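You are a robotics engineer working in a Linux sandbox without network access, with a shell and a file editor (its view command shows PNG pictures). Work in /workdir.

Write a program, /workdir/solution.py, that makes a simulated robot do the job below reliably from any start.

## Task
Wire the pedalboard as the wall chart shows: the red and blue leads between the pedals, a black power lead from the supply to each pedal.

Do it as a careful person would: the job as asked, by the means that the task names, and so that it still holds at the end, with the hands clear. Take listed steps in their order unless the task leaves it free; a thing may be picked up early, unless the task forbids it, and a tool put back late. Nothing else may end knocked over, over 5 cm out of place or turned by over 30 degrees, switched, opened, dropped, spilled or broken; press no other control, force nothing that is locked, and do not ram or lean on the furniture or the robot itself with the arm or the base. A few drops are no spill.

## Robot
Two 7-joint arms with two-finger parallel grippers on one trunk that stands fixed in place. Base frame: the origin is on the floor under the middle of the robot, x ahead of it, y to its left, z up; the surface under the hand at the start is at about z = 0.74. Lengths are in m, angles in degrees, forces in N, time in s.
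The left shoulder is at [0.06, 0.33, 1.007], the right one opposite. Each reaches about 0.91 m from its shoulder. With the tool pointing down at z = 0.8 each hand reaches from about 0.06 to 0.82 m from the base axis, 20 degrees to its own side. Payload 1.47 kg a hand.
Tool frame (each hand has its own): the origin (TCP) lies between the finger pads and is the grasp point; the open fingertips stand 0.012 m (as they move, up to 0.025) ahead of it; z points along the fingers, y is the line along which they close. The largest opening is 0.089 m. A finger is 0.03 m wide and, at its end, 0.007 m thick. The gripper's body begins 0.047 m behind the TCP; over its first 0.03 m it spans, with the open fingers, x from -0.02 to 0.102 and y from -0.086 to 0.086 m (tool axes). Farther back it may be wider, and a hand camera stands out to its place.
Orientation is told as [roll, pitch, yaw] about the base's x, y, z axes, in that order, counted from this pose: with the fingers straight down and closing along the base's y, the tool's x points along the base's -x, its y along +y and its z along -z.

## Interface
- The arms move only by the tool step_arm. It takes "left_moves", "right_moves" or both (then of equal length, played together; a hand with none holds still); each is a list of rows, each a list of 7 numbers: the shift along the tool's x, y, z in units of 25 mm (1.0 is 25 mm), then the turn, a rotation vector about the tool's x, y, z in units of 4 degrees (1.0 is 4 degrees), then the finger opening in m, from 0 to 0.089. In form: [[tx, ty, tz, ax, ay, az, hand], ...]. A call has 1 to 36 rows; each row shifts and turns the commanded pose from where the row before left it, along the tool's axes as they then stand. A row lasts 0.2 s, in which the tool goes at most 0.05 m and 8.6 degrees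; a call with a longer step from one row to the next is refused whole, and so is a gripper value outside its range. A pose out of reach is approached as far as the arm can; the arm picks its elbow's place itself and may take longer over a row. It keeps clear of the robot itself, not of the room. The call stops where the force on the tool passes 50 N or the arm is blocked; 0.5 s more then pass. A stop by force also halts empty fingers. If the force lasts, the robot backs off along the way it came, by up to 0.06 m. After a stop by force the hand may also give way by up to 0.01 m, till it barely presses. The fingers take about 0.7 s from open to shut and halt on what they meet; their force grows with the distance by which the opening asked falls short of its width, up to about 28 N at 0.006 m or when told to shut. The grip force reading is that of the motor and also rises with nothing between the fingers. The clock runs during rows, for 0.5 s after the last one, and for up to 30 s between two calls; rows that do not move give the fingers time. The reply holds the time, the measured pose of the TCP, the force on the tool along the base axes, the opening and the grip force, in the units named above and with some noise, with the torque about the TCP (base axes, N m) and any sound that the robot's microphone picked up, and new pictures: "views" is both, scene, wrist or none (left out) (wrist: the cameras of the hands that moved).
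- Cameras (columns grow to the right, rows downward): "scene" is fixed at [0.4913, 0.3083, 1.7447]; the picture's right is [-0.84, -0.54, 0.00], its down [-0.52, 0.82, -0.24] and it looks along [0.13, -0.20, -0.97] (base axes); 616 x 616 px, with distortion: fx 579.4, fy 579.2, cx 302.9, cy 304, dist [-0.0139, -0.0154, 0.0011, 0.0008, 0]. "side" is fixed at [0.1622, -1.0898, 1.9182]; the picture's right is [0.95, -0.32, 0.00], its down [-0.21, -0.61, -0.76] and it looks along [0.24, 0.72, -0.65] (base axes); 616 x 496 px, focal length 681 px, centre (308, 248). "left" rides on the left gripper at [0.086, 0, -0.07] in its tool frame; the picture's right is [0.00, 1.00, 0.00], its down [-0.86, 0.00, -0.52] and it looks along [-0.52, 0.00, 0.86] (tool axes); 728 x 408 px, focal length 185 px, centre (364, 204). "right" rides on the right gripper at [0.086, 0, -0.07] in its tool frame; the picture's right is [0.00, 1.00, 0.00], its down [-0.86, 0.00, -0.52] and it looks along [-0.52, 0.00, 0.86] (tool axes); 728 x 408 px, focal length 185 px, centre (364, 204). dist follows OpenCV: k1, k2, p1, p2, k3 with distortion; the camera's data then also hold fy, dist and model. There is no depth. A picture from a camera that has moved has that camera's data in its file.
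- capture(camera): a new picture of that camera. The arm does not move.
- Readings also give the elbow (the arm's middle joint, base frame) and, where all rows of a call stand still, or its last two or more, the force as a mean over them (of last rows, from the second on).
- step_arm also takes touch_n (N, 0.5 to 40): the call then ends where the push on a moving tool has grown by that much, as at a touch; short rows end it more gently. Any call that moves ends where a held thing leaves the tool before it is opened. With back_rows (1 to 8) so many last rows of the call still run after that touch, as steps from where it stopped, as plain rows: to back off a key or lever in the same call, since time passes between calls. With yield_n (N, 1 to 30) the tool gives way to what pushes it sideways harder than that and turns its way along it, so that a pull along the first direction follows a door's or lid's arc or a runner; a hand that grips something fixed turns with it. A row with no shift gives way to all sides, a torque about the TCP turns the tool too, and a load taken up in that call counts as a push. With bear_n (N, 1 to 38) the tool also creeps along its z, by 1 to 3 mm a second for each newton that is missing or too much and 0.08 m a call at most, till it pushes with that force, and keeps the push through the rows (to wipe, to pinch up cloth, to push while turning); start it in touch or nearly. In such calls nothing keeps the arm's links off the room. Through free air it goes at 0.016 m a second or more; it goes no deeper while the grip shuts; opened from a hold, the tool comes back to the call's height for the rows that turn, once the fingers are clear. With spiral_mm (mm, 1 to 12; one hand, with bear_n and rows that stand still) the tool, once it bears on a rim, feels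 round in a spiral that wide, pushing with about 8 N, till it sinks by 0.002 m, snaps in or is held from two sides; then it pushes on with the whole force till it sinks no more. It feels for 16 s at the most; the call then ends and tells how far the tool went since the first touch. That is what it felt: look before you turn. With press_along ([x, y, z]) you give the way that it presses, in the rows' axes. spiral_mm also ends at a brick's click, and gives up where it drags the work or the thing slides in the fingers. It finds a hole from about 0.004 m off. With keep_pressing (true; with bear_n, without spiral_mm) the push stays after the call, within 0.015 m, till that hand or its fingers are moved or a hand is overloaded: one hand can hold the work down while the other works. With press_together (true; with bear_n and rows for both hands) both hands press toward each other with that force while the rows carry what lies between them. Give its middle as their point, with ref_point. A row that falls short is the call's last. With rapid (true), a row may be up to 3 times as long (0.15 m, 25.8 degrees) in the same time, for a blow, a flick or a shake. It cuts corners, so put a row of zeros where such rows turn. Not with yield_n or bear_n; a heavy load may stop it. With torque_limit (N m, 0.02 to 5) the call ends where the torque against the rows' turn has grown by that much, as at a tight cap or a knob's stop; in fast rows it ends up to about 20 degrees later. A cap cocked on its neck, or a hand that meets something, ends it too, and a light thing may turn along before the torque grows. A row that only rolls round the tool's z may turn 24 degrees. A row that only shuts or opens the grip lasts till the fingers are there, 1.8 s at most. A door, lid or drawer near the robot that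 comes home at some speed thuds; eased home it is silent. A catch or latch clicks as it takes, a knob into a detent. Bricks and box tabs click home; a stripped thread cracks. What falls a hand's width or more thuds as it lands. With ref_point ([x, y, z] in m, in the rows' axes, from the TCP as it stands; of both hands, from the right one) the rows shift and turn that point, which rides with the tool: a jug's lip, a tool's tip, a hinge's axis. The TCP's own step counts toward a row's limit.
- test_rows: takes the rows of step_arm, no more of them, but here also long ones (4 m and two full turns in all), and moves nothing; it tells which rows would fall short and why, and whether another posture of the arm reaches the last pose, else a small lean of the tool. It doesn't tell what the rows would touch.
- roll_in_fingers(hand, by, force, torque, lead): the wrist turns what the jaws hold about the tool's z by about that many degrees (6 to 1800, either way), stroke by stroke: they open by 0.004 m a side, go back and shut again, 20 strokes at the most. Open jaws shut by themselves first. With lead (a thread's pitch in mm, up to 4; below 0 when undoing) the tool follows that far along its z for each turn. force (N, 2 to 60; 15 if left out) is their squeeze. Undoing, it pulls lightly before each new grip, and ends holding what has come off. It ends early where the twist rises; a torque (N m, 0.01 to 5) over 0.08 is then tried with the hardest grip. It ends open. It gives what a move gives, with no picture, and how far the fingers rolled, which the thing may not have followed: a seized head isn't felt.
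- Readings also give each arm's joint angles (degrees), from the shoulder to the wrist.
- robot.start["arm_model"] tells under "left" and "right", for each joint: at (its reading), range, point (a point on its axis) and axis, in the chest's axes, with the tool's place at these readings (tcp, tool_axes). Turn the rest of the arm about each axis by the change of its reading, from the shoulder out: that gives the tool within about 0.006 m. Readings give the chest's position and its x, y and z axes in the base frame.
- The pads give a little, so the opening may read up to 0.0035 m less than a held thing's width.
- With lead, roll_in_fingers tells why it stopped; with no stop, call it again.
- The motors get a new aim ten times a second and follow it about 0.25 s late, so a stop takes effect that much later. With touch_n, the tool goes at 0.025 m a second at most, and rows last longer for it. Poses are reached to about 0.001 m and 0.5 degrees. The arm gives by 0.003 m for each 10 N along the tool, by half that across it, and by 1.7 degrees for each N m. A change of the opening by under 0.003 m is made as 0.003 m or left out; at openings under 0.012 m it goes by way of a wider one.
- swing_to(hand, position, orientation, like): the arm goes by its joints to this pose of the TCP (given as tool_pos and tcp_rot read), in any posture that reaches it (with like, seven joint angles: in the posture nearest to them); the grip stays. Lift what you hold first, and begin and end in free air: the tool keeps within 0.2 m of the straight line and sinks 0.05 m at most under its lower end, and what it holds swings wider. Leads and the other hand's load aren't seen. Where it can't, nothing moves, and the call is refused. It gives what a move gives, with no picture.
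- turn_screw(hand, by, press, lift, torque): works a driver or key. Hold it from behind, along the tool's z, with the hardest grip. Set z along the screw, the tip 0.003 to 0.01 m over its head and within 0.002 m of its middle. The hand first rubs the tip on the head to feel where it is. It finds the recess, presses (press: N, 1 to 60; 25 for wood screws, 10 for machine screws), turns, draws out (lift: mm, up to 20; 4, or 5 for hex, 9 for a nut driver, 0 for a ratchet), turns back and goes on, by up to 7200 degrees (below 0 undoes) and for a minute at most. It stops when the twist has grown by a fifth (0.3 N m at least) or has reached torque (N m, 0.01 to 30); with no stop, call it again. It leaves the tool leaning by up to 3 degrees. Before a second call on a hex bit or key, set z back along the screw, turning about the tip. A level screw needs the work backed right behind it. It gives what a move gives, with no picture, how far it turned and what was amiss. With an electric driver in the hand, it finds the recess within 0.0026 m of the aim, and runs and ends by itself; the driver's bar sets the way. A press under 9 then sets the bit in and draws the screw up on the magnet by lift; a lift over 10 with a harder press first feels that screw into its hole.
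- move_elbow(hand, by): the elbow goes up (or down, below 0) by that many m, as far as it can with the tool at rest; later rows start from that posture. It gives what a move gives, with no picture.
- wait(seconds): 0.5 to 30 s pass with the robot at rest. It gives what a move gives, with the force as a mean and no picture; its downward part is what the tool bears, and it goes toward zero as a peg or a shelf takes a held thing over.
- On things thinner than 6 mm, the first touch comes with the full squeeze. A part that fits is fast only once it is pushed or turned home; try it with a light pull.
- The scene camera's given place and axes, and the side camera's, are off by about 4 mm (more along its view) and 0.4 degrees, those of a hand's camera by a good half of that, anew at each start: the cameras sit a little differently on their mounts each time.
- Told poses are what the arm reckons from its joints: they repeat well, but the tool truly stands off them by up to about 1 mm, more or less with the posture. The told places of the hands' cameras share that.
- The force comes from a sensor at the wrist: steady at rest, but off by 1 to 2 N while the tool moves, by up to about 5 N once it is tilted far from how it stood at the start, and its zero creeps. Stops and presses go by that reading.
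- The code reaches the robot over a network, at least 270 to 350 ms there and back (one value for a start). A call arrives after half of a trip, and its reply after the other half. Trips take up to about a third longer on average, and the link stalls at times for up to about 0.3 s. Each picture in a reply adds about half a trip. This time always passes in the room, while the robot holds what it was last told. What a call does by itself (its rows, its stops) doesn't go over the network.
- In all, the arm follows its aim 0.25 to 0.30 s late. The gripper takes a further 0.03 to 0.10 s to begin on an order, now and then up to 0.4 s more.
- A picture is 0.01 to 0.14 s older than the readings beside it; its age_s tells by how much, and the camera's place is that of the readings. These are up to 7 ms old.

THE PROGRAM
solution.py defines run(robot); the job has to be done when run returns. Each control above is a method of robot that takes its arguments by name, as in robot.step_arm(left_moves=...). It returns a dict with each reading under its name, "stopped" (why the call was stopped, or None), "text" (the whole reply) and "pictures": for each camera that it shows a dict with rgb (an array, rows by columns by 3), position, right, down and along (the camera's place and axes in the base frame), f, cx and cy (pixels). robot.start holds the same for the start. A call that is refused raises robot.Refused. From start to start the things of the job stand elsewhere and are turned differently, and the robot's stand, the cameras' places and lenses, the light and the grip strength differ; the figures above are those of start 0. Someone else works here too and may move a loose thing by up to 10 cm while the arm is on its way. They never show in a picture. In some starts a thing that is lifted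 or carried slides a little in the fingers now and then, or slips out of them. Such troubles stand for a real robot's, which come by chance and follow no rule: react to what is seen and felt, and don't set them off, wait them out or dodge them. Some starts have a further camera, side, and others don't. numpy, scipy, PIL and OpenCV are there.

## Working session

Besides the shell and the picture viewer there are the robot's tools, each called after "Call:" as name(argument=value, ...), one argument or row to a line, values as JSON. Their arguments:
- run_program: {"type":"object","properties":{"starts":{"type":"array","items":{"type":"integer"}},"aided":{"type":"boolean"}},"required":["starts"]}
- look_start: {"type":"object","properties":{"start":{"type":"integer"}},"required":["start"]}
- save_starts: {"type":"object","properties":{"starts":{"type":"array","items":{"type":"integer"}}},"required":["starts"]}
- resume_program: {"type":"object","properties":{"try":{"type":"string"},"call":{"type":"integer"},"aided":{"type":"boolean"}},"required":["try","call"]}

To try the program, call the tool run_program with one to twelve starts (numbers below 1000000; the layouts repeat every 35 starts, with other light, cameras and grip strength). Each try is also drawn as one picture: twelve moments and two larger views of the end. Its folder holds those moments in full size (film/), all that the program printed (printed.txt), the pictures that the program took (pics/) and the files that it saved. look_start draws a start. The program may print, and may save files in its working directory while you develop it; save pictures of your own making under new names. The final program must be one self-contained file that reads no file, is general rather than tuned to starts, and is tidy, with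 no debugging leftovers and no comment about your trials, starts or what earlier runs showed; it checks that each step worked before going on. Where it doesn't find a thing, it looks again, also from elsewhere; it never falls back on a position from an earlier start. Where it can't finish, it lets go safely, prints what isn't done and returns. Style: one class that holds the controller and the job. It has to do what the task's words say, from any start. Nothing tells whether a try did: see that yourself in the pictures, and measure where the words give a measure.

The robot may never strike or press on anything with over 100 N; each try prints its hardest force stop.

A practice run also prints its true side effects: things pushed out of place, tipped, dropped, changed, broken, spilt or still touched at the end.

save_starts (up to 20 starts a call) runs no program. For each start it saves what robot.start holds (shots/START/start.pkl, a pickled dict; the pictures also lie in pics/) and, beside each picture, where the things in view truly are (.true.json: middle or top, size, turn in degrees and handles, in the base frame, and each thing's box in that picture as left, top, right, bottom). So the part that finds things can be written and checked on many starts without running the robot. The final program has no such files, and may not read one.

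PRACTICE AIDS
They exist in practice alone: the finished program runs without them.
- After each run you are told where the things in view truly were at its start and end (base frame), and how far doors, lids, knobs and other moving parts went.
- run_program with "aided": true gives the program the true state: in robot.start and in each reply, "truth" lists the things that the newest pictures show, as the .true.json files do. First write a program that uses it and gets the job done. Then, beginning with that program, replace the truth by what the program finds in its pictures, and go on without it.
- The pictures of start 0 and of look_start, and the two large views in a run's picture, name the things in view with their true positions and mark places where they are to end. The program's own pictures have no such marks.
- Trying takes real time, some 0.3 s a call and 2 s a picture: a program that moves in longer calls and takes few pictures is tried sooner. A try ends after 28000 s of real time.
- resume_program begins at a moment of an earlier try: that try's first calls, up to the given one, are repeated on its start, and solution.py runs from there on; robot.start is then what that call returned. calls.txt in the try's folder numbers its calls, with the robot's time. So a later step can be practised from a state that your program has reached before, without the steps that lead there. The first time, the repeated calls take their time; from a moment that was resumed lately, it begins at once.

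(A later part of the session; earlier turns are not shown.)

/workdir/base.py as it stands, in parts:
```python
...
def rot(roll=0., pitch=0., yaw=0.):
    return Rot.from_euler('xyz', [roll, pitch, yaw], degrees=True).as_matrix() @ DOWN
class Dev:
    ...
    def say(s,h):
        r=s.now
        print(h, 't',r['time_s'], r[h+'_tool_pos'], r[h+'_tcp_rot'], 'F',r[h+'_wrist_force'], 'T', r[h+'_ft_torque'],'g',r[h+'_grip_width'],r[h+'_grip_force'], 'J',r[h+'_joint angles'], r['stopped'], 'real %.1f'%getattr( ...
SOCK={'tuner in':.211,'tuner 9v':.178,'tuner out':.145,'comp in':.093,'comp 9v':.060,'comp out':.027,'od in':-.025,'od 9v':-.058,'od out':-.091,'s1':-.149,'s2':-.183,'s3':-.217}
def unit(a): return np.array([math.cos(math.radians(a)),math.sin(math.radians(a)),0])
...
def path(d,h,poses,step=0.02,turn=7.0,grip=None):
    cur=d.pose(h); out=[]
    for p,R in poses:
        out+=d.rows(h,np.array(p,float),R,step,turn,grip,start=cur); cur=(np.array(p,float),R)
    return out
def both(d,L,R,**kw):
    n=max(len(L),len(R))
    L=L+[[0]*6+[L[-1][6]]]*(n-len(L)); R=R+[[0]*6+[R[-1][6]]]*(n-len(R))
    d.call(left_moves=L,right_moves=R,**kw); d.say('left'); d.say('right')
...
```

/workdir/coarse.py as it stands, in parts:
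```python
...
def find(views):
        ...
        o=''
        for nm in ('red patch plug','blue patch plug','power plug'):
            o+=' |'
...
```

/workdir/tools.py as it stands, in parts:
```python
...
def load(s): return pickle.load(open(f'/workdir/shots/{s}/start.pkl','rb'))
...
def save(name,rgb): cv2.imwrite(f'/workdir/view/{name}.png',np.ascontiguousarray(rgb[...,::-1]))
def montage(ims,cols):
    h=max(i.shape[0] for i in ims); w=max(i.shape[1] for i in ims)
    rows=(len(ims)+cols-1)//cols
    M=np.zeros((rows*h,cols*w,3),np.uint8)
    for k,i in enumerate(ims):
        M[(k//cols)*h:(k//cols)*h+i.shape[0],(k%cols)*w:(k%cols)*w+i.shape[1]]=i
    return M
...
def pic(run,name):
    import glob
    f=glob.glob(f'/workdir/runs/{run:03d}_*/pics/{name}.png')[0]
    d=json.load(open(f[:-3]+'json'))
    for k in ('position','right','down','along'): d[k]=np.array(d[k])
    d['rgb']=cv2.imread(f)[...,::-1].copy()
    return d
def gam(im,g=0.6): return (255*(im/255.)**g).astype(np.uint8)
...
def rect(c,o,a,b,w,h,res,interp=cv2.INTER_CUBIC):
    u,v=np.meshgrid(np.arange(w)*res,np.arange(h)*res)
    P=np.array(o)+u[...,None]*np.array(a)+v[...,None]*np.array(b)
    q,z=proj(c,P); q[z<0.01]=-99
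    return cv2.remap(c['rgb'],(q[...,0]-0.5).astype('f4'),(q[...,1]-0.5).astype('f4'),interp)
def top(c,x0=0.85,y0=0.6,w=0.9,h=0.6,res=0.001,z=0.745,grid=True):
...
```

```bash
cd /workdir; python3 -c "
from tools import *
ims=[]
for s in (3,15):
    d=load(s); c=d['pictures']['scene']; p=np.array(d['right_tool_pos'])
    im=np.ascontiguousarray(gam(rect(c,p+[-0.15,0,0.30],[1,0,0],[0,0,-1],450,540,1/1500),0.45))
    for k in range(0,450,15): cv2.line(im,(k,540),(k,530 if k%75 else 515),(0,255,255))
    for k in range(0,540,15): cv2.line(im,(0,k),(10 if k%75 else 25,k),(0,255,255))
    cv2.circle(im,(225,450),3,(0,255,0)); ims.append(im)
c=pic(4,'022_scene'); 
for c in (pic(4,'011_left'),pic(3,'003_left')):
    ims.append(top(c,x0=0.85,y0=0.6,w=0.3,h=0.36,res=1/1500,z=0.74))
save('a',montage(ims,4))
"
```

```text
(no output)
```

View /workdir/view/a.png

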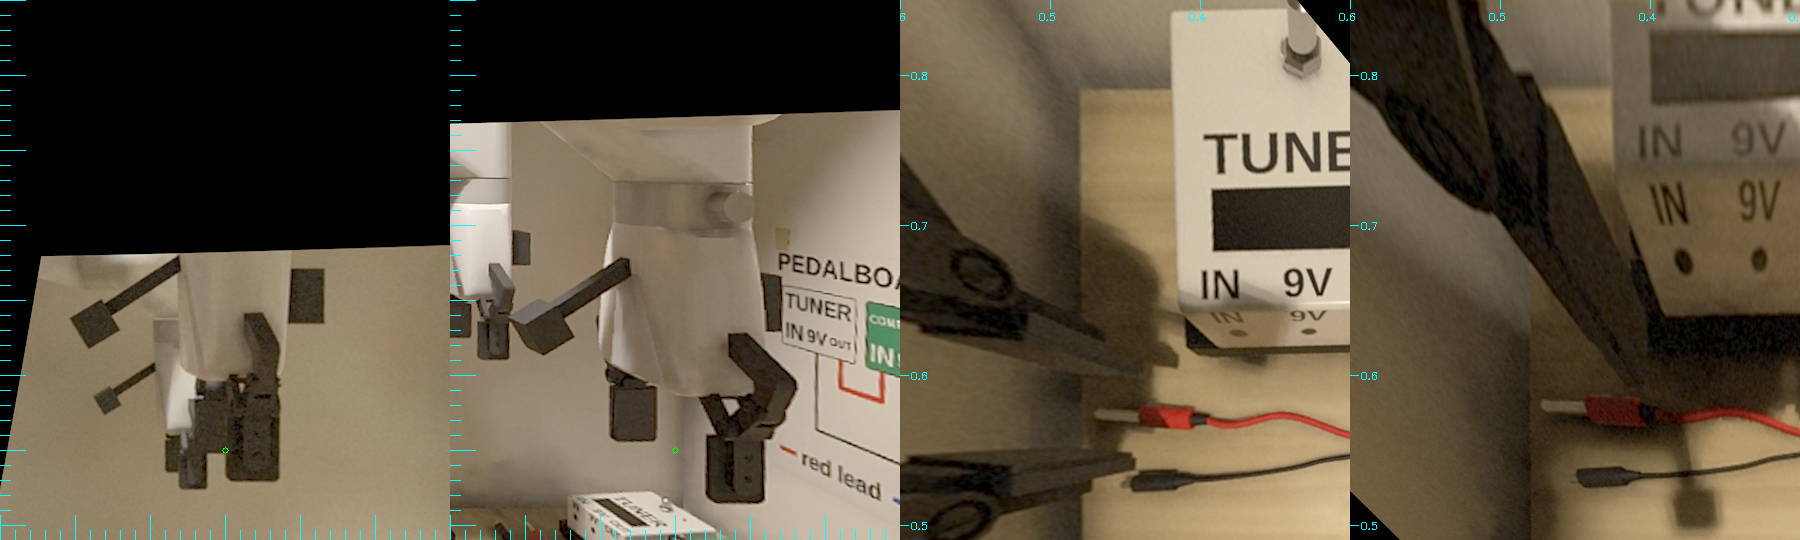

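```bash
cd /workdir; cat > solution.py <<'E'
import sys; sys.path.insert(0,'/workdir')
from base import *
import coarse, json
def run(robot):
    d=Dev(robot); say=d.say; d.say=lambda h: None
    p=robot.start['pictures']; b=coarse.find([p[k] for k in ('left','right','scene')]); yaw=b[3]
    U=unit(yaw); V=unit(yaw+90); F=np.array([b[1],b[2],0])-0.055*U
    log=[]
    def two(L,R,views='wrist',step=0.045):
        both(d,path(d,'left',L,step,8.4),path(d,'right',R,step,8.4),views=views)
        log.append({k:v for k,v in d.now.items() if k not in('pictures','text')})
        print([ (d.now[h+'_tool_pos'],d.now[h+'_elbow'][1],d.now[h+'_joint angles'][6]) for h in ('left','right')],d.now['stopped'])
    two([(F-0.085*U+0.14*V+0.925*Z,rot(0,15,0))],[(F-0.085*U-0.22*V+0.925*Z,rot(0,15,0))],'both')
    T=d.now['truth']
    two([(F-0.07*U+0.09*V+0.85*Z,rot(0,0,0))],[(F-0.07*U-0.18*V+0.85*Z,rot(0,0,0))])
    P=[np.array(t['centre'])*[1,1,0] for t in T if t['name']=='power plug']
    Lp=sorted([q for q in P if q[1]>0.1],key=lambda q:-q[0]); Rp=sorted([q for q in P if q[1]<=0.1],key=lambda q:-q[0])
    d.grip={'left':0.026,'right':0.026}
    for a,c in zip(Lp,Rp):
        two([(a-0.015*unit(90)+0.825*Z,rot(0,0,90))],[(c-0.015*unit(-90)+0.825*Z,rot(0,0,-90))])
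    q=[max([np.array(t['centre'])*[1,1,0] for t in T if t['name']==n],key=lambda q:q[1]) for n in ('red patch plug','blue patch plug')]
    for a in q:
        two([(a-0.02*unit(90)+0.835*Z,rot(0,0,90))],[([0.4,-0.3,0.95],rot(0,0,-90))])
    json.dump(log,open('log.json','w'))
E
```

```text
(no output)
```

Call:
run_program(
  starts=[35,37,38,42,45,52,53,57,61,64,66,67],
  aided=true,
)

```text
start 35: the program ran to its end; ended at 12 s after 7 calls; force stops 0; side effects: none; picture: runs/008_start35/film.png
truly, at the start (base frame, m): red patch lead middle [0.576, 0.281, 0.744]; red patch plug middle [0.593, 0.388, 0.747], turned -11.0 degrees; red patch plug middle [0.559, 0.174, 0.747], turned -14.0 degrees; blue patch lead middle [0.627, -0.051, 0.744]; blue patch plug middle [0.627, 0.057, 0.747], turned -2.0 degrees; blue patch plug middle [0.626, -0.159, 0.747], turned -6.0 degrees; power lead middle [0.536, 0.075, 0.742]; power plug middle [0.524, 0.331, 0.746], turned 3.0 degrees; power plug middle [0.546, -0.18, 0.746], turned -178.0 degrees; power lead middle [0.448, 0.054, 0.742]; power plug middle [0.46, 0.309, 0.746], turned -3.0 degrees; power plug middle [0.434, -0.202, 0.746], turned 177.0 degrees; power lead middle [0.397, 0.132, 0.742]; power plug middle [0.392, 0.387, 0.746], turned 1.0 degrees; power plug middle [0.399, -0.124, 0.746], turned -179.0 degrees; pedalboard middle [0.727, 0.089, 0.778], turned -87.0 degrees
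truly, at the end (base frame, m): red patch lead middle [0.576, 0.281, 0.744]; red patch plug middle [0.593, 0.388, 0.747], turned -11.0 degrees; red patch plug middle [0.559, 0.174, 0.747], turned -14.0 degrees; blue patch lead middle [0.627, -0.051, 0.744]; blue patch plug middle [0.627, 0.057, 0.747], turned -2.0 degrees; blue patch plug middle [0.626, -0.159, 0.747], turned -6.0 degrees; power lead middle [0.536, 0.075, 0.742]; power plug middle [0.524, 0.331, 0.746], turned 3.0 degrees; power plug middle [0.546, -0.18, 0.746], turned -178.0 degrees; power lead middle [0.448, 0.054, 0.742]; power plug middle [0.46, 0.309, 0.746], turned -3.0 degrees; power plug middle [0.434, -0.202, 0.746], turned 177.0 degrees; power lead middle [0.397, 0.132, 0.742]; power plug middle [0.392, 0.387, 0.746], turned 1.0 degrees; power plug middle [0.399, -0.124, 0.746], turned -179.0 degrees; polishing cloth middle [0.598, -0.315, 0.752], its own corners [[0.548, -0.215, 0.742], [0.492, -0.389, 0.741], [0.696, -0.408, 0.741], [0.689, -0.222, 0.741]], 44% lying open
[([0.5782, 0.2325, 0.9256], 0.1829, 167.5), ([0.5585, -0.1275, 0.925], -0.3112, -153.3)] None
[([0.5889, 0.1807, 0.85], 0.15, 167.8), ([0.5763, -0.0876, 0.8503], -0.299, -144.7)] None
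[([0.5681, 0.2237, 0.8421], 0.0589, 175.5), ([0.5653, -0.1162, 0.8413], -0.2991, -116.7)] None
[([0.5673, 0.2246, 0.8414], 0.0631, 175.6), ([0.546, -0.126, 0.8392], -0.301, -109.4)] None
[([0.5627, 0.2281, 0.8407], 0.0641, 175.5), ([0.5212, -0.1238, 0.836], -0.2991, -100.8)] None
[([0.5626, 0.2282, 0.8406], 0.0641, 175.5), ([0.501, -0.152, 0.8548], -0.3069, -98.6)] None
[([0.5627, 0.2285, 0.8406], 0.064, 175.4), ([0.4808, -0.1828, 0.874], -0.3121, -97.7)] None

start 37: the program ran to its end; ended at 14 s after 7 calls; force stops 0; side effects: none; picture: runs/008_start37/film.png
truly, at the start (base frame, m): red patch lead middle [0.497, 0.33, 0.744]; red patch plug middle [0.497, 0.438, 0.747], turned -2.0 degrees; red patch plug middle [0.497, 0.222, 0.747], turned -5.0 degrees; blue patch lead middle [0.477, 0.023, 0.744]; blue patch plug middle [0.463, 0.13, 0.747], turned 5.0 degrees; blue patch plug middle [0.491, -0.084, 0.747], turned 2.0 degrees; power lead middle [0.437, 0.176, 0.742]; power plug middle [0.419, 0.431, 0.746], turned 4.0 degrees; power plug middle [0.452, -0.08, 0.746], turned -176.0 degrees; power lead middle [0.383, 0.204, 0.742]; power plug middle [0.379, 0.459, 0.746], turned 1.0 degrees; power plug middle [0.385, -0.052, 0.746], turned -179.0 degrees; power lead middle [0.32, 0.179, 0.742]; power plug middle [0.31, 0.434, 0.746], turned 2.0 degrees; power plug middle [0.327, -0.077, 0.746], turned -178.0 degrees; pedalboard middle [0.6, 0.177, 0.778], turned -93.0 degrees
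truly, at the end (base frame, m): red patch lead middle [0.497, 0.33, 0.744]; red patch plug middle [0.497, 0.438, 0.747], turned -2.0 degrees; red patch plug middle [0.497, 0.222, 0.747], turned -5.0 degrees; blue patch lead middle [0.477, 0.023, 0.744]; blue patch plug middle [0.463, 0.13, 0.747], turned 5.0 degrees; blue patch plug middle [0.491, -0.084, 0.747], turned 2.0 degrees; power lead middle [0.437, 0.176, 0.742]; power plug middle [0.419, 0.431, 0.746], turned 4.0 degrees; power plug middle [0.452, -0.08, 0.746], turned -176.0 degrees; power lead middle [0.383, 0.204, 0.742]; power plug middle [0.379, 0.459, 0.746], turned 1.0 degrees; power plug middle [0.385, -0.052, 0.746], turned -179.0 degrees; power lead middle [0.32, 0.179, 0.742]; power plug middle [0.31, 0.434, 0.746], turned 2.0 degrees; power plug middle [0.327, -0.077, 0.746], turned -178.0 degrees; polishing cloth middle [0.498, -0.265, 0.752], its own corners [[0.448, -0.165, 0.742], [0.392, -0.34, 0.741], [0.596, -0.358, 0.741], [0.589, -0.172, 0.741]], 44% lying open
[([0.4619, 0.3251, 0.925], 0.293, 174.4), ([0.4337, -0.0335, 0.9251], -0.2668, -148.2)] None
[([0.4724, 0.2741, 0.8499], 0.2249, 166.8), ([0.4517, 0.0059, 0.8501], -0.2469, -137.7)] None
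[([0.4385, 0.3621, 0.8349], 0.072, 175.5), ([0.4517, -0.0392, 0.8338], -0.2551, -87.2)] None
[([0.4366, 0.3651, 0.8341], 0.0859, 175.3), ([0.4358, -0.0391, 0.8316], -0.2581, -77.5)] None
[([0.4321, 0.3676, 0.8351], 0.0858, 175.5), ([0.3994, -0.0466, 0.8298], -0.272, -67.0)] None
[([0.4321, 0.3674, 0.8341], 0.0821, 175.5), ([0.3983, -0.0829, 0.8467], -0.2947, -68.0)] None
[([0.4318, 0.3682, 0.834], 0.0821, 175.4), ([0.3993, -0.1195, 0.864], -0.317, -69.3)] None

start 38: the program ran to its end; ended at 20 s after 7 calls; force stops 0; side effects: none; picture: runs/008_start38/film.png
truly, at the start (base frame, m): red patch lead middle [0.637, 0.273, 0.744]; red patch plug middle [0.637, 0.381, 0.747], turned -2.0 degrees; red patch plug middle [0.637, 0.165, 0.747], turned -5.0 degrees; blue patch lead middle [0.637, -0.07, 0.744]; blue patch plug middle [0.648, 0.037, 0.747], turned -8.0 degrees; blue patch plug middle [0.626, -0.178, 0.747], turned -11.0 degrees; power lead middle [0.559, 0.057, 0.742]; power plug middle [0.584, 0.312, 0.746], turned -6.0 degrees; power plug middle [0.532, -0.197, 0.746], turned 174.0 degrees; power lead middle [0.536, 0.124, 0.742]; power plug middle [0.549, 0.379, 0.746], turned -3.0 degrees; power plug middle [0.522, -0.131, 0.746], turned 177.0 degrees; power lead middle [0.453, 0.163, 0.742]; power plug middle [0.454, 0.418, 0.746], turned -1.0 degrees; power plug middle [0.449, -0.093, 0.746], turned 179.0 degrees; pedalboard middle [0.771, 0.1, 0.778], turned -83.0 degrees
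truly, at the end (base frame, m): red patch lead middle [0.637, 0.273, 0.744]; red patch plug middle [0.637, 0.381, 0.747], turned -2.0 degrees; red patch plug middle [0.637, 0.165, 0.747], turned -5.0 degrees; blue patch lead middle [0.637, -0.07, 0.744]; blue patch plug middle [0.648, 0.037, 0.747], turned -8.0 degrees; blue patch plug middle [0.626, -0.178, 0.747], turned -11.0 degrees; power lead middle [0.559, 0.057, 0.742]; power plug middle [0.584, 0.312, 0.746], turned -6.0 degrees; power plug middle [0.532, -0.197, 0.746], turned 174.0 degrees; power lead middle [0.536, 0.124, 0.742]; power plug middle [0.549, 0.379, 0.746], turned -3.0 degrees; power plug middle [0.522, -0.131, 0.746], turned 177.0 degrees; power lead middle [0.453, 0.163, 0.742]; power plug middle [0.454, 0.418, 0.746], turned -1.0 degrees; power plug middle [0.449, -0.093, 0.746], turned 179.0 degrees; pedalboard middle [0.771, 0.1, 0.778], turned -83.0 degrees
[([0.6507, 0.2567, 0.9248], 0.2971, -175.4), ([0.5577, -0.0916, 0.9262], -0.2341, -162.9)] None
[([0.6522, 0.2039, 0.851], 0.2809, -169.7), ([0.583, -0.0568, 0.8491], -0.217, -158.0)] None
[([0.5846, 0.2969, 0.8247], 0.2839, -94.5), ([0.5314, -0.1815, 0.8247], -0.2422, -83.8)] None
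[([0.5484, 0.3638, 0.8255], 0.306, -100.6), ([0.5227, -0.1167, 0.8256], -0.2208, -77.0)] None
[([0.454, 0.4034, 0.8247], 0.3381, -101.4), ([0.4484, -0.0775, 0.8244], -0.242, -65.0)] None
[([0.6373, 0.361, 0.8345], 0.2949, -102.3), ([0.4001, -0.2994, 0.9504], -0.4419, -66.1)] None
[([0.6478, 0.0176, 0.8348], 0.1851, -68.8), ([0.4003, -0.3005, 0.9495], -0.4419, -66.3)] None

start 42: the program ran to its end; ended at 15 s after 7 calls; force stops 0; side effects: none; picture: runs/008_start42/film.png
truly, at the start (base frame, m): red patch lead middle [0.626, 0.314, 0.744]; red patch plug middle [0.617, 0.422, 0.747], turned 2.0 degrees; red patch plug middle [0.635, 0.206, 0.747], turned -1.0 degrees; blue patch lead middle [0.626, -0.074, 0.744]; blue patch plug middle [0.62, 0.034, 0.747], turned 1.0 degrees; blue patch plug middle [0.632, -0.181, 0.747], turned -2.0 degrees; power lead middle [0.581, 0.077, 0.742]; power plug middle [0.583, 0.332, 0.746], turned -1.0 degrees; power plug middle [0.577, -0.179, 0.746], turned 179.0 degrees; power lead middle [0.496, 0.127, 0.742]; power plug middle [0.534, 0.379, 0.746], turned -9.0 degrees; power plug middle [0.455, -0.126, 0.746], turned 171.0 degrees; power lead middle [0.502, 0.006, 0.743]; power plug middle [0.514, 0.261, 0.746], turned -9.0 degrees; power plug middle [0.487, -0.25, 0.746], turned 177.0 degrees; polishing cloth middle [0.647, -0.315, 0.752], its own corners [[0.598, -0.215, 0.742], [0.542, -0.39, 0.741], [0.746, -0.408, 0.741], [0.739, -0.222, 0.741]], 44% lying open
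truly, at the end (base frame, m): red patch lead middle [0.626, 0.314, 0.744]; red patch plug middle [0.617, 0.422, 0.747], turned 2.0 degrees; red patch plug middle [0.635, 0.206, 0.747], turned -1.0 degrees; blue patch lead middle [0.626, -0.074, 0.744]; blue patch plug middle [0.62, 0.034, 0.747], turned 1.0 degrees; blue patch plug middle [0.632, -0.181, 0.747], turned -2.0 degrees; power lead middle [0.581, 0.077, 0.742]; power plug middle [0.583, 0.332, 0.746], turned -1.0 degrees; power plug middle [0.577, -0.179, 0.746], turned 179.0 degrees; power lead middle [0.496, 0.127, 0.742]; power plug middle [0.534, 0.379, 0.746], turned -9.0 degrees; power plug middle [0.455, -0.126, 0.746], turned 171.0 degrees; power lead middle [0.502, 0.006, 0.743]; power plug middle [0.514, 0.261, 0.746], turned -9.0 degrees; power plug middle [0.487, -0.25, 0.746], turned 177.0 degrees; pedalboard middle [0.739, 0.123, 0.778], turned -87.0 degrees
[([0.5879, 0.2525, 0.9251], 0.1969, 166.4), ([0.6068, -0.1074, 0.9259], -0.2269, -166.5)] None
[([0.6053, 0.2041, 0.8502], 0.1629, 167.3), ([0.6187, -0.0663, 0.8497], -0.202, -162.8)] None
[([0.598, 0.2399, 0.8413], 0.075, 175.1), ([0.6041, -0.1015, 0.8391], -0.2041, -135.6)] None
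[([0.5971, 0.2398, 0.8405], 0.0752, 175.1), ([0.5875, -0.1203, 0.8377], -0.211, -128.9)] None
[([0.5972, 0.2396, 0.8404], 0.0752, 175.1), ([0.5658, -0.1197, 0.8354], -0.214, -119.9)] None
[([0.597, 0.24, 0.8404], 0.0752, 175.1), ([0.5412, -0.144, 0.8512], -0.2361, -114.3)] None
[([0.5969, 0.2399, 0.8405], 0.0752, 175.1), ([0.5189, -0.171, 0.8685], -0.263, -107.3)] None

start 45: the program ran to its end; ended at 17 s after 7 calls; force stops 0; side effects: none; picture: runs/008_start45/film.png
truly, at the start (base frame, m): red patch lead middle [0.587, 0.387, 0.744]; red patch plug middle [0.595, 0.495, 0.747], turned -7.0 degrees; red patch plug middle [0.579, 0.28, 0.747], turned -10.0 degrees; blue patch lead middle [0.584, 0.083, 0.744]; blue patch plug middle [0.577, 0.191, 0.747], turned 1.0 degrees; blue patch plug middle [0.59, -0.025, 0.747], turned -2.0 degrees; power lead middle [0.517, 0.162, 0.742]; power plug middle [0.494, 0.417, 0.746], turned 5.0 degrees; power plug middle [0.536, -0.093, 0.746], turned -175.0 degrees; power lead middle [0.449, 0.267, 0.742]; power plug middle [0.441, 0.523, 0.746], turned 2.0 degrees; power plug middle [0.454, 0.012, 0.746], turned -179.0 degrees; power lead middle [0.383, 0.114, 0.742]; power plug middle [0.377, 0.369, 0.746], turned 1.0 degrees; power plug middle [0.385, -0.142, 0.746], turned -179.0 degrees; polishing cloth middle [0.547, -0.215, 0.752], its own corners [[0.498, -0.115, 0.742], [0.442, -0.289, 0.741], [0.646, -0.308, 0.741], [0.639, -0.122, 0.741]], 44% lying open
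truly, at the end (base frame, m): red patch lead middle [0.587, 0.387, 0.744]; red patch plug middle [0.595, 0.495, 0.747], turned -7.0 degrees; red patch plug middle [0.579, 0.28, 0.747], turned -10.0 degrees; blue patch lead middle [0.584, 0.083, 0.744]; blue patch plug middle [0.577, 0.191, 0.747], turned 1.0 degrees; blue patch plug middle [0.59, -0.025, 0.747], turned -2.0 degrees; power lead middle [0.517, 0.162, 0.742]; power plug middle [0.494, 0.417, 0.746], turned 5.0 degrees; power plug middle [0.536, -0.093, 0.746], turned -175.0 degrees; power lead middle [0.449, 0.267, 0.742]; power plug middle [0.441, 0.523, 0.746], turned 2.0 degrees; power plug middle [0.454, 0.012, 0.746], turned -179.0 degrees; power lead middle [0.383, 0.114, 0.742]; power plug middle [0.377, 0.369, 0.746], turned 1.0 degrees; power plug middle [0.385, -0.142, 0.746], turned -179.0 degrees; polishing cloth middle [0.547, -0.215, 0.752], its own corners [[0.498, -0.115, 0.742], [0.442, -0.289, 0.741], [0.646, -0.308, 0.741], [0.639, -0.122, 0.741]], 44% lying open
[([0.5519, 0.3222, 0.9253], 0.2262, 162.7), ([0.5333, -0.0372, 0.9261], -0.241, -152.6)] None
[([0.566, 0.2706, 0.8495], 0.204, 164.2), ([0.5519, 0.0011, 0.8486], -0.224, -145.6)] None
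[([0.5282, 0.3367, 0.8352], 0.074, 175.4), ([0.5431, -0.0418, 0.8363], -0.2281, -103.3)] None
[([0.5264, 0.3391, 0.8347], 0.0752, 175.5), ([0.5256, -0.0281, 0.8341], -0.2231, -92.5)] None
[([0.5248, 0.3387, 0.8337], 0.0741, 175.4), ([0.4894, -0.0534, 0.8316], -0.2408, -84.8)] None
[([0.5247, 0.3402, 0.8335], 0.0748, 175.3), ([0.4771, -0.0883, 0.8486], -0.2649, -83.3)] None
[([0.5247, 0.3399, 0.8335], 0.0749, 175.3), ([0.4646, -0.124, 0.8653], -0.289, -81.7)] None

start 52: the program ran to its end; ended at 15 s after 7 calls; force stops 0; side effects: none; picture: runs/008_start52/film.png
truly, at the start (base frame, m): red patch lead middle [0.657, 0.158, 0.748]; red patch plug middle [0.676, 0.264, 0.747], turned -11.0 degrees; red patch plug middle [0.628, 0.054, 0.747], turned 165.0 degrees; blue patch lead middle [0.577, 0.002, 0.744]; blue patch plug middle [0.587, 0.109, 0.747], turned -8.0 degrees; blue patch plug middle [0.567, -0.106, 0.747], turned -10.0 degrees; power lead middle [0.601, 0.142, 0.742]; power plug middle [0.585, 0.397, 0.746], turned 3.0 degrees; power plug middle [0.615, -0.114, 0.746], turned -177.0 degrees; power lead middle [0.449, 0.107, 0.742]; power plug middle [0.493, 0.357, 0.746], turned -10.0 degrees; power plug middle [0.404, -0.144, 0.746], turned 170.0 degrees; power lead middle [0.455, 0.018, 0.743]; power plug middle [0.432, 0.27, 0.746], turned -8.0 degrees; power plug middle [0.477, -0.236, 0.746], turned -175.0 degrees; pedalboard middle [0.748, 0.163, 0.778], turned -91.0 degrees
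truly, at the end (base frame, m): red patch lead middle [0.657, 0.158, 0.748]; red patch plug middle [0.676, 0.264, 0.747], turned -11.0 degrees; red patch plug middle [0.628, 0.054, 0.747], turned 165.0 degrees; blue patch lead middle [0.577, 0.002, 0.744]; blue patch plug middle [0.587, 0.109, 0.747], turned -8.0 degrees; blue patch plug middle [0.567, -0.106, 0.747], turned -10.0 degrees; power lead middle [0.601, 0.142, 0.742]; power plug middle [0.585, 0.397, 0.746], turned 3.0 degrees; power plug middle [0.615, -0.114, 0.746], turned -177.0 degrees; power lead middle [0.449, 0.107, 0.742]; power plug middle [0.493, 0.357, 0.746], turned -10.0 degrees; power plug middle [0.404, -0.144, 0.746], turned 170.0 degrees; power lead middle [0.455, 0.018, 0.743]; power plug middle [0.432, 0.27, 0.746], turned -8.0 degrees; power plug middle [0.477, -0.236, 0.746], turned -175.0 degrees; polishing cloth middle [0.597, -0.315, 0.752], its own corners [[0.548, -0.215, 0.742], [0.492, -0.39, 0.741], [0.696, -0.408, 0.741], [0.689, -0.222, 0.741]], 44% lying open
[([0.5396, 0.2739, 0.9246], 0.209, 166.8), ([0.5679, -0.0857, 0.9262], -0.2309, -162.5)] None
[([0.5581, 0.2253, 0.8505], 0.1752, 165.9), ([0.579, -0.0441, 0.8489], -0.2132, -156.5)] None
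[([0.5681, 0.2919, 0.8385], 0.0741, 175.4), ([0.5959, -0.0696, 0.8377], -0.203, -121.9)] None
[([0.5685, 0.2914, 0.8383], 0.0739, 175.4), ([0.5765, -0.0944, 0.8353], -0.2098, -116.9)] None
[([0.5685, 0.2914, 0.8382], 0.0739, 175.4), ([0.5421, -0.1013, 0.8332], -0.22, -107.7)] None
[([0.5685, 0.2914, 0.8382], 0.0739, 175.4), ([0.5217, -0.1299, 0.8501], -0.2449, -103.0)] None
[([0.5683, 0.2919, 0.8382], 0.0739, 175.4), ([0.5016, -0.158, 0.8665], -0.2729, -97.5)] None

start 53: the program ran to its end; ended at 15 s after 7 calls; force stops 0; side effects: none; picture: runs/008_start53/film.png
truly, at the start (base frame, m): red patch lead middle [0.638, 0.269, 0.744]; red patch plug middle [0.636, 0.377, 0.747], turned -1.0 degrees; red patch plug middle [0.639, 0.161, 0.747], turned -5.0 degrees; blue patch lead middle [0.6, 0.066, 0.749]; blue patch plug middle [0.541, 0.156, 0.747], turned 32.0 degrees; blue patch plug middle [0.653, -0.028, 0.747], turned -149.0 degrees; power lead middle [0.579, 0.135, 0.742]; power plug middle [0.547, 0.389, 0.746], turned 6.0 degrees; power plug middle [0.607, -0.12, 0.746], turned -169.0 degrees; power lead middle [0.44, 0.231, 0.743]; power plug middle [0.416, 0.486, 0.746], turned 6.0 degrees; power plug middle [0.465, -0.023, 0.746], turned -172.0 degrees; power lead middle [0.48, 0.205, 0.742]; power plug middle [0.529, 0.456, 0.746], turned -11.0 degrees; power plug middle [0.428, -0.045, 0.746], turned 169.0 degrees; polishing cloth middle [0.598, -0.265, 0.752], its own corners [[0.548, -0.165, 0.742], [0.492, -0.339, 0.741], [0.696, -0.358, 0.741], [0.689, -0.172, 0.741]], 44% lying open
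truly, at the end (base frame, m): red patch lead middle [0.638, 0.269, 0.744]; red patch plug middle [0.636, 0.377, 0.747], turned -1.0 degrees; red patch plug middle [0.639, 0.161, 0.747], turned -5.0 degrees; blue patch lead middle [0.6, 0.066, 0.749]; blue patch plug middle [0.541, 0.156, 0.747], turned 32.0 degrees; blue patch plug middle [0.653, -0.028, 0.747], turned -149.0 degrees; power lead middle [0.579, 0.135, 0.742]; power plug middle [0.547, 0.389, 0.746], turned 6.0 degrees; power plug middle [0.607, -0.12, 0.746], turned -169.0 degrees; power lead middle [0.44, 0.231, 0.743]; power plug middle [0.416, 0.486, 0.746], turned 6.0 degrees; power plug middle [0.465, -0.023, 0.746], turned -172.0 degrees; power lead middle [0.48, 0.205, 0.742]; power plug middle [0.529, 0.456, 0.746], turned -11.0 degrees; power plug middle [0.428, -0.045, 0.746], turned 169.0 degrees; polishing cloth middle [0.598, -0.265, 0.752], its own corners [[0.548, -0.165, 0.742], [0.492, -0.339, 0.741], [0.696, -0.358, 0.741], [0.689, -0.172, 0.741]], 44% lying open
[([0.5885, 0.3093, 0.9261], 0.2882, 175.1), ([0.5793, -0.052, 0.9248], -0.264, -148.7)] None
[([0.6024, 0.2569, 0.8488], 0.2501, 175.5), ([0.595, -0.011, 0.8505], -0.253, -141.7)] None
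[([0.5791, 0.3057, 0.8393], 0.085, 175.5), ([0.6008, -0.0541, 0.8385], -0.2561, -107.5)] None
[([0.5784, 0.3065, 0.8385], 0.086, 175.4), ([0.5776, -0.0461, 0.8367], -0.2529, -97.8)] None
[([0.5768, 0.3095, 0.8383], 0.087, 175.5), ([0.5484, -0.0436, 0.8332], -0.2542, -88.1)] None
[([0.5765, 0.3096, 0.8383], 0.087, 175.5), ([0.5292, -0.0749, 0.8479], -0.2699, -87.0)] None
[([0.5764, 0.3097, 0.8383], 0.087, 175.4), ([0.5113, -0.107, 0.8633], -0.2862, -87.0)] None

start 57: the program ran to its end; ended at 14 s after 7 calls; force stops 0; side effects: none; picture: runs/008_start57/film.png
truly, at the start (base frame, m): red patch lead middle [0.597, 0.326, 0.744]; red patch plug middle [0.607, 0.434, 0.747], turned -8.0 degrees; red patch plug middle [0.586, 0.219, 0.747], turned -11.0 degrees; blue patch lead middle [0.588, -0.035, 0.744]; blue patch plug middle [0.57, 0.072, 0.747], turned 7.0 degrees; blue patch plug middle [0.605, -0.141, 0.747], turned 4.0 degrees; power lead middle [0.559, 0.157, 0.742]; power plug middle [0.557, 0.413, 0.746], turned 0.0 degrees; power plug middle [0.559, -0.098, 0.746], turned -180.0 degrees; power lead middle [0.461, 0.08, 0.742]; power plug middle [0.469, 0.335, 0.746], turned -2.0 degrees; power plug middle [0.45, -0.176, 0.746], turned 178.0 degrees; power lead middle [0.457, 0.125, 0.743]; power plug middle [0.424, 0.378, 0.746], turned 9.0 degrees; power plug middle [0.498, -0.128, 0.746], turned -172.0 degrees
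truly, at the end (base frame, m): red patch lead middle [0.597, 0.326, 0.744]; red patch plug middle [0.607, 0.434, 0.747], turned -8.0 degrees; red patch plug middle [0.586, 0.219, 0.747], turned -11.0 degrees; blue patch lead middle [0.588, -0.035, 0.744]; blue patch plug middle [0.57, 0.072, 0.747], turned 7.0 degrees; blue patch plug middle [0.605, -0.141, 0.747], turned 4.0 degrees; power lead middle [0.559, 0.157, 0.742]; power plug middle [0.557, 0.413, 0.746], turned 0.0 degrees; power plug middle [0.559, -0.098, 0.746], turned -180.0 degrees; power lead middle [0.461, 0.08, 0.742]; power plug middle [0.469, 0.335, 0.746], turned -2.0 degrees; power plug middle [0.45, -0.176, 0.746], turned 178.0 degrees; power lead middle [0.457, 0.125, 0.743]; power plug middle [0.424, 0.378, 0.746], turned 9.0 degrees; power plug middle [0.498, -0.128, 0.746], turned -172.0 degrees; polishing cloth middle [0.598, -0.265, 0.752], its own corners [[0.548, -0.165, 0.742], [0.492, -0.339, 0.741], [0.696, -0.358, 0.741], [0.689, -0.172, 0.741]], 44% lying open
[([0.513, 0.2805, 0.9249], 0.199, 164.3), ([0.5596, -0.0764, 0.9264], -0.246, -157.6)] None
[([0.5333, 0.2334, 0.8505], 0.1761, 164.6), ([0.5698, -0.0345, 0.849], -0.2311, -150.8)] None
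[([0.5449, 0.3079, 0.8386], 0.073, 175.7), ([0.5638, -0.0608, 0.8358], -0.2259, -107.3)] None
[([0.5428, 0.3089, 0.8374], 0.0711, 175.4), ([0.5505, -0.0713, 0.8333], -0.231, -100.0)] None
[([0.5415, 0.309, 0.8372], 0.071, 175.3), ([0.5258, -0.0939, 0.8316], -0.2439, -92.7)] None
[([0.5414, 0.3094, 0.8372], 0.071, 175.2), ([0.5046, -0.1278, 0.8507], -0.2682, -89.9)] None
[([0.5414, 0.3094, 0.8372], 0.071, 175.2), ([0.4831, -0.1626, 0.8712], -0.2959, -86.4)] None

start 61: the program ran to its end; ended at 20 s after 7 calls; force stops 0; side effects: none; picture: runs/008_start61/film.png
truly, at the start (base frame, m): red patch lead middle [0.617, 0.298, 0.744]; red patch plug middle [0.628, 0.405, 0.747], turned -8.0 degrees; red patch plug middle [0.607, 0.19, 0.747], turned -11.0 degrees; blue patch lead middle [0.629, -0.064, 0.744]; blue patch plug middle [0.628, 0.044, 0.747], turned -2.0 degrees; blue patch plug middle [0.63, -0.172, 0.747], turned -5.0 degrees; power lead middle [0.58, 0.08, 0.742]; power plug middle [0.567, 0.336, 0.746], turned 2.0 degrees; power plug middle [0.59, -0.175, 0.746], turned -178.0 degrees; power lead middle [0.536, 0.18, 0.742]; power plug middle [0.509, 0.434, 0.746], turned 6.0 degrees; power plug middle [0.561, -0.074, 0.746], turned -174.0 degrees; power lead middle [0.479, 0.056, 0.742]; power plug middle [0.472, 0.311, 0.746], turned 1.0 degrees; power plug middle [0.484, -0.2, 0.746], turned -179.0 degrees; pedalboard middle [0.759, 0.17, 0.778], turned -81.0 degrees
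truly, at the end (base frame, m): red patch lead middle [0.617, 0.298, 0.744]; red patch plug middle [0.628, 0.405, 0.747], turned -8.0 degrees; red patch plug middle [0.607, 0.19, 0.747], turned -11.0 degrees; blue patch lead middle [0.629, -0.064, 0.744]; blue patch plug middle [0.628, 0.044, 0.747], turned -2.0 degrees; blue patch plug middle [0.63, -0.172, 0.747], turned -5.0 degrees; power lead middle [0.58, 0.08, 0.742]; power plug middle [0.567, 0.336, 0.746], turned 2.0 degrees; power plug middle [0.59, -0.175, 0.746], turned -178.0 degrees; power lead middle [0.536, 0.18, 0.742]; power plug middle [0.509, 0.434, 0.746], turned 6.0 degrees; power plug middle [0.561, -0.074, 0.746], turned -174.0 degrees; power lead middle [0.479, 0.056, 0.742]; power plug middle [0.472, 0.311, 0.746], turned 1.0 degrees; power plug middle [0.484, -0.2, 0.746], turned -179.0 degrees; pedalboard middle [0.759, 0.17, 0.778], turned -81.0 degrees
[([0.5849, 0.2864, 0.9241], 0.3229, -175.3), ([0.6412, -0.0696, 0.9248], -0.2268, -158.0)] None
[([0.6075, 0.2393, 0.8511], 0.3111, -168.3), ([0.6486, -0.0263, 0.8508], -0.214, -153.9)] None
[([0.567, 0.3207, 0.8239], 0.3142, -92.2), ([0.5898, -0.1597, 0.8244], -0.2339, -81.7)] None
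[([0.5103, 0.4182, 0.8255], 0.3389, -104.1), ([0.5618, -0.0595, 0.8251], -0.2082, -69.7)] None
[([0.4717, 0.2975, 0.8241], 0.3231, -85.8), ([0.4842, -0.1844, 0.8249], -0.279, -75.8)] None
[([0.6279, 0.3856, 0.835], 0.326, -99.8), ([0.4009, -0.3013, 0.9507], -0.4088, -72.0)] None
[([0.6279, 0.0226, 0.8358], 0.2108, -63.0), ([0.3998, -0.2991, 0.9497], -0.408, -71.8)] None

start 64: the program ran to its end; ended at 19 s after 7 calls; force stops 0; side effects: none; picture: runs/008_start64/film.png
truly, at the start (base frame, m): red patch lead middle [0.606, 0.265, 0.744]; red patch plug middle [0.618, 0.372, 0.747], turned -8.0 degrees; red patch plug middle [0.595, 0.157, 0.747], turned -11.0 degrees; blue patch lead middle [0.609, -0.075, 0.745]; blue patch plug middle [0.564, 0.023, 0.747], turned 21.0 degrees; blue patch plug middle [0.651, -0.175, 0.747], turned -154.0 degrees; power lead middle [0.57, 0.15, 0.742]; power plug middle [0.535, 0.404, 0.746], turned 8.0 degrees; power plug middle [0.602, -0.103, 0.746], turned -171.0 degrees; power lead middle [0.528, 0.147, 0.742]; power plug middle [0.497, 0.401, 0.746], turned 7.0 degrees; power plug middle [0.556, -0.107, 0.746], turned -173.0 degrees; power lead middle [0.475, 0.081, 0.742]; power plug middle [0.45, 0.335, 0.746], turned 5.0 degrees; power plug middle [0.497, -0.174, 0.746], turned -175.0 degrees
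truly, at the end (base frame, m): red patch lead middle [0.606, 0.265, 0.744]; red patch plug middle [0.618, 0.372, 0.747], turned -8.0 degrees; red patch plug middle [0.595, 0.157, 0.747], turned -11.0 degrees; blue patch lead middle [0.609, -0.075, 0.745]; blue patch plug middle [0.564, 0.023, 0.747], turned 21.0 degrees; blue patch plug middle [0.651, -0.175, 0.747], turned -154.0 degrees; power lead middle [0.57, 0.15, 0.742]; power plug middle [0.535, 0.404, 0.746], turned 8.0 degrees; power plug middle [0.602, -0.103, 0.746], turned -171.0 degrees; power lead middle [0.528, 0.147, 0.742]; power plug middle [0.497, 0.401, 0.746], turned 7.0 degrees; power plug middle [0.556, -0.107, 0.746], turned -173.0 degrees; power lead middle [0.475, 0.081, 0.742]; power plug middle [0.45, 0.335, 0.746], turned 5.0 degrees; power plug middle [0.497, -0.174, 0.746], turned -175.0 degrees; pedalboard middle [0.73, 0.152, 0.778], turned -90.0 degrees
[([0.5899, 0.2948, 0.926], 0.328, -175.4), ([0.5898, -0.0649, 0.925], -0.2362, -157.5)] None
[([0.6051, 0.2446, 0.85], 0.316, -169.0), ([0.6052, -0.024, 0.8509], -0.2199, -151.6)] None
[([0.536, 0.3891, 0.8251], 0.3341, -99.1), ([0.6026, -0.0883, 0.825], -0.2081, -75.0)] None
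[([0.4961, 0.386, 0.8249], 0.335, -98.8), ([0.5557, -0.0925, 0.8245], -0.22, -72.7)] None
[([0.4503, 0.3203, 0.8251], 0.3291, -88.2), ([0.4968, -0.1587, 0.8259], -0.265, -74.5)] None
[([0.6174, 0.3521, 0.8339], 0.323, -95.0), ([0.4009, -0.3006, 0.9498], -0.41, -72.0)] None
[([0.5631, 0.0037, 0.8371], 0.22, -57.3), ([0.4005, -0.2999, 0.9497], -0.409, -71.9)] None

start 66: the program ran to its end; ended at 12 s after 7 calls; force stops 0; side effects: none; picture: runs/008_start66/film.png
truly, at the start (base frame, m): red patch lead middle [0.544, 0.313, 0.744]; red patch plug middle [0.548, 0.42, 0.747], turned -5.0 degrees; red patch plug middle [0.539, 0.205, 0.747], turned -8.0 degrees; blue patch lead middle [0.549, -0.039, 0.744]; blue patch plug middle [0.548, 0.069, 0.747], turned -2.0 degrees; blue patch plug middle [0.55, -0.147, 0.747], turned -5.0 degrees; power lead middle [0.452, 0.054, 0.742]; power plug middle [0.472, 0.309, 0.746], turned -3.0 degrees; power plug middle [0.427, -0.201, 0.746], turned 176.0 degrees; power lead middle [0.451, 0.13, 0.743]; power plug middle [0.463, 0.385, 0.746], turned -2.0 degrees; power plug middle [0.442, -0.125, 0.746], turned 176.0 degrees; power lead middle [0.365, 0.14, 0.742]; power plug middle [0.377, 0.396, 0.746], turned -3.0 degrees; power plug middle [0.351, -0.115, 0.746], turned 177.0 degrees; pedalboard middle [0.668, 0.136, 0.778], turned -83.0 degrees
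truly, at the end (base frame, m): red patch lead middle [0.544, 0.313, 0.744]; red patch plug middle [0.548, 0.42, 0.747], turned -5.0 degrees; red patch plug middle [0.539, 0.205, 0.747], turned -8.0 degrees; blue patch lead middle [0.549, -0.039, 0.744]; blue patch plug middle [0.548, 0.069, 0.747], turned -2.0 degrees; blue patch plug middle [0.55, -0.147, 0.747], turned -5.0 degrees; power lead middle [0.452, 0.054, 0.742]; power plug middle [0.472, 0.309, 0.746], turned -3.0 degrees; power plug middle [0.427, -0.201, 0.746], turned 176.0 degrees; power lead middle [0.451, 0.13, 0.743]; power plug middle [0.463, 0.385, 0.746], turned -2.0 degrees; power plug middle [0.442, -0.125, 0.746], turned 176.0 degrees; power lead middle [0.365, 0.14, 0.742]; power plug middle [0.377, 0.396, 0.746], turned -3.0 degrees; power plug middle [0.351, -0.115, 0.746], turned 177.0 degrees; pedalboard middle [0.668, 0.136, 0.778], turned -83.0 degrees
[([0.4761, 0.2502, 0.9251], 0.2031, 169.7), ([0.514, -0.1083, 0.9243], -0.273, -158.2)] None
[([0.4964, 0.2006, 0.8503], 0.147, 164.0), ([0.5237, -0.067, 0.851], -0.2589, -150.1)] None
[([0.4864, 0.2372, 0.8398], 0.0429, 175.2), ([0.4873, -0.0872, 0.8391], -0.2658, -110.6)] None
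[([0.4863, 0.2373, 0.8397], 0.0429, 175.1), ([0.4771, -0.1029, 0.8372], -0.2731, -103.4)] None
[([0.4856, 0.2378, 0.8388], 0.043, 175.0), ([0.4514, -0.1032, 0.8342], -0.28, -93.3)] None
[([0.4855, 0.238, 0.8389], 0.043, 175.0), ([0.4427, -0.1355, 0.8529], -0.2999, -90.6)] None
[([0.4855, 0.2375, 0.8389], 0.0428, 175.0), ([0.4346, -0.1687, 0.8734], -0.3199, -87.9)] None

start 67: the program ran to its end; ended at 13 s after 7 calls; force stops 0; side effects: none; picture: runs/008_start67/film.png
truly, at the start (base frame, m): red patch lead middle [0.623, 0.279, 0.744]; red patch plug middle [0.633, 0.387, 0.747], turned -8.0 degrees; red patch plug middle [0.612, 0.172, 0.747], turned -11.0 degrees; blue patch lead middle [0.645, -0.068, 0.744]; blue patch plug middle [0.627, 0.039, 0.747], turned 7.0 degrees; blue patch plug middle [0.662, -0.174, 0.747], turned 4.0 degrees; power lead middle [0.587, 0.094, 0.742]; power plug middle [0.596, 0.35, 0.746], turned -2.0 degrees; power plug middle [0.576, -0.161, 0.746], turned 178.0 degrees; power lead middle [0.511, 0.013, 0.743]; power plug middle [0.516, 0.268, 0.746], turned -3.0 degrees; power plug middle [0.501, -0.243, 0.746], turned 179.0 degrees; power lead middle [0.52, 0.166, 0.742]; power plug middle [0.56, 0.418, 0.746], turned -9.0 degrees; power plug middle [0.481, -0.086, 0.746], turned 171.0 degrees; polishing cloth middle [0.647, -0.315, 0.752], its own corners [[0.598, -0.215, 0.742], [0.542, -0.39, 0.741], [0.746, -0.408, 0.741], [0.739, -0.222, 0.741]], 44% lying open
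truly, at the end (base frame, m): red patch lead middle [0.623, 0.279, 0.744]; red patch plug middle [0.633, 0.387, 0.747], turned -8.0 degrees; red patch plug middle [0.612, 0.172, 0.747], turned -11.0 degrees; blue patch lead middle [0.645, -0.068, 0.744]; blue patch plug middle [0.627, 0.039, 0.747], turned 7.0 degrees; blue patch plug middle [0.662, -0.174, 0.747], turned 4.0 degrees; power lead middle [0.587, 0.094, 0.742]; power plug middle [0.596, 0.35, 0.746], turned -2.0 degrees; power plug middle [0.576, -0.161, 0.746], turned 178.0 degrees; power lead middle [0.511, 0.013, 0.743]; power plug middle [0.516, 0.268, 0.746], turned -3.0 degrees; power plug middle [0.501, -0.243, 0.746], turned 179.0 degrees; power lead middle [0.52, 0.166, 0.742]; power plug middle [0.56, 0.418, 0.746], turned -9.0 degrees; power plug middle [0.481, -0.086, 0.746], turned 171.0 degrees; pedalboard middle [0.762, 0.134, 0.778], turned -99.0 degrees
[([0.6446, 0.2969, 0.9246], 0.2331, 164.6), ([0.5981, -0.0594, 0.9248], -0.232, -156.7)] None
[([0.6523, 0.2465, 0.8505], 0.181, 163.8), ([0.6168, -0.0225, 0.8515], -0.219, -152.1)] None
[([0.6344, 0.2748, 0.8418], 0.103, 175.7), ([0.5976, -0.0779, 0.8389], -0.2291, -117.9)] None
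[([0.6321, 0.2786, 0.8421], 0.1019, 175.4), ([0.582, -0.1029, 0.8365], -0.2378, -112.2)] None
[([0.6316, 0.2787, 0.8414], 0.102, 175.3), ([0.5628, -0.0971, 0.8345], -0.2341, -103.5)] None
[([0.6315, 0.2792, 0.8414], 0.102, 175.3), ([0.5379, -0.1257, 0.85], -0.254, -99.6)] None
[([0.6316, 0.2786, 0.8414], 0.102, 175.3), ([0.5159, -0.1548, 0.8675], -0.2769, -95.7)] None
```

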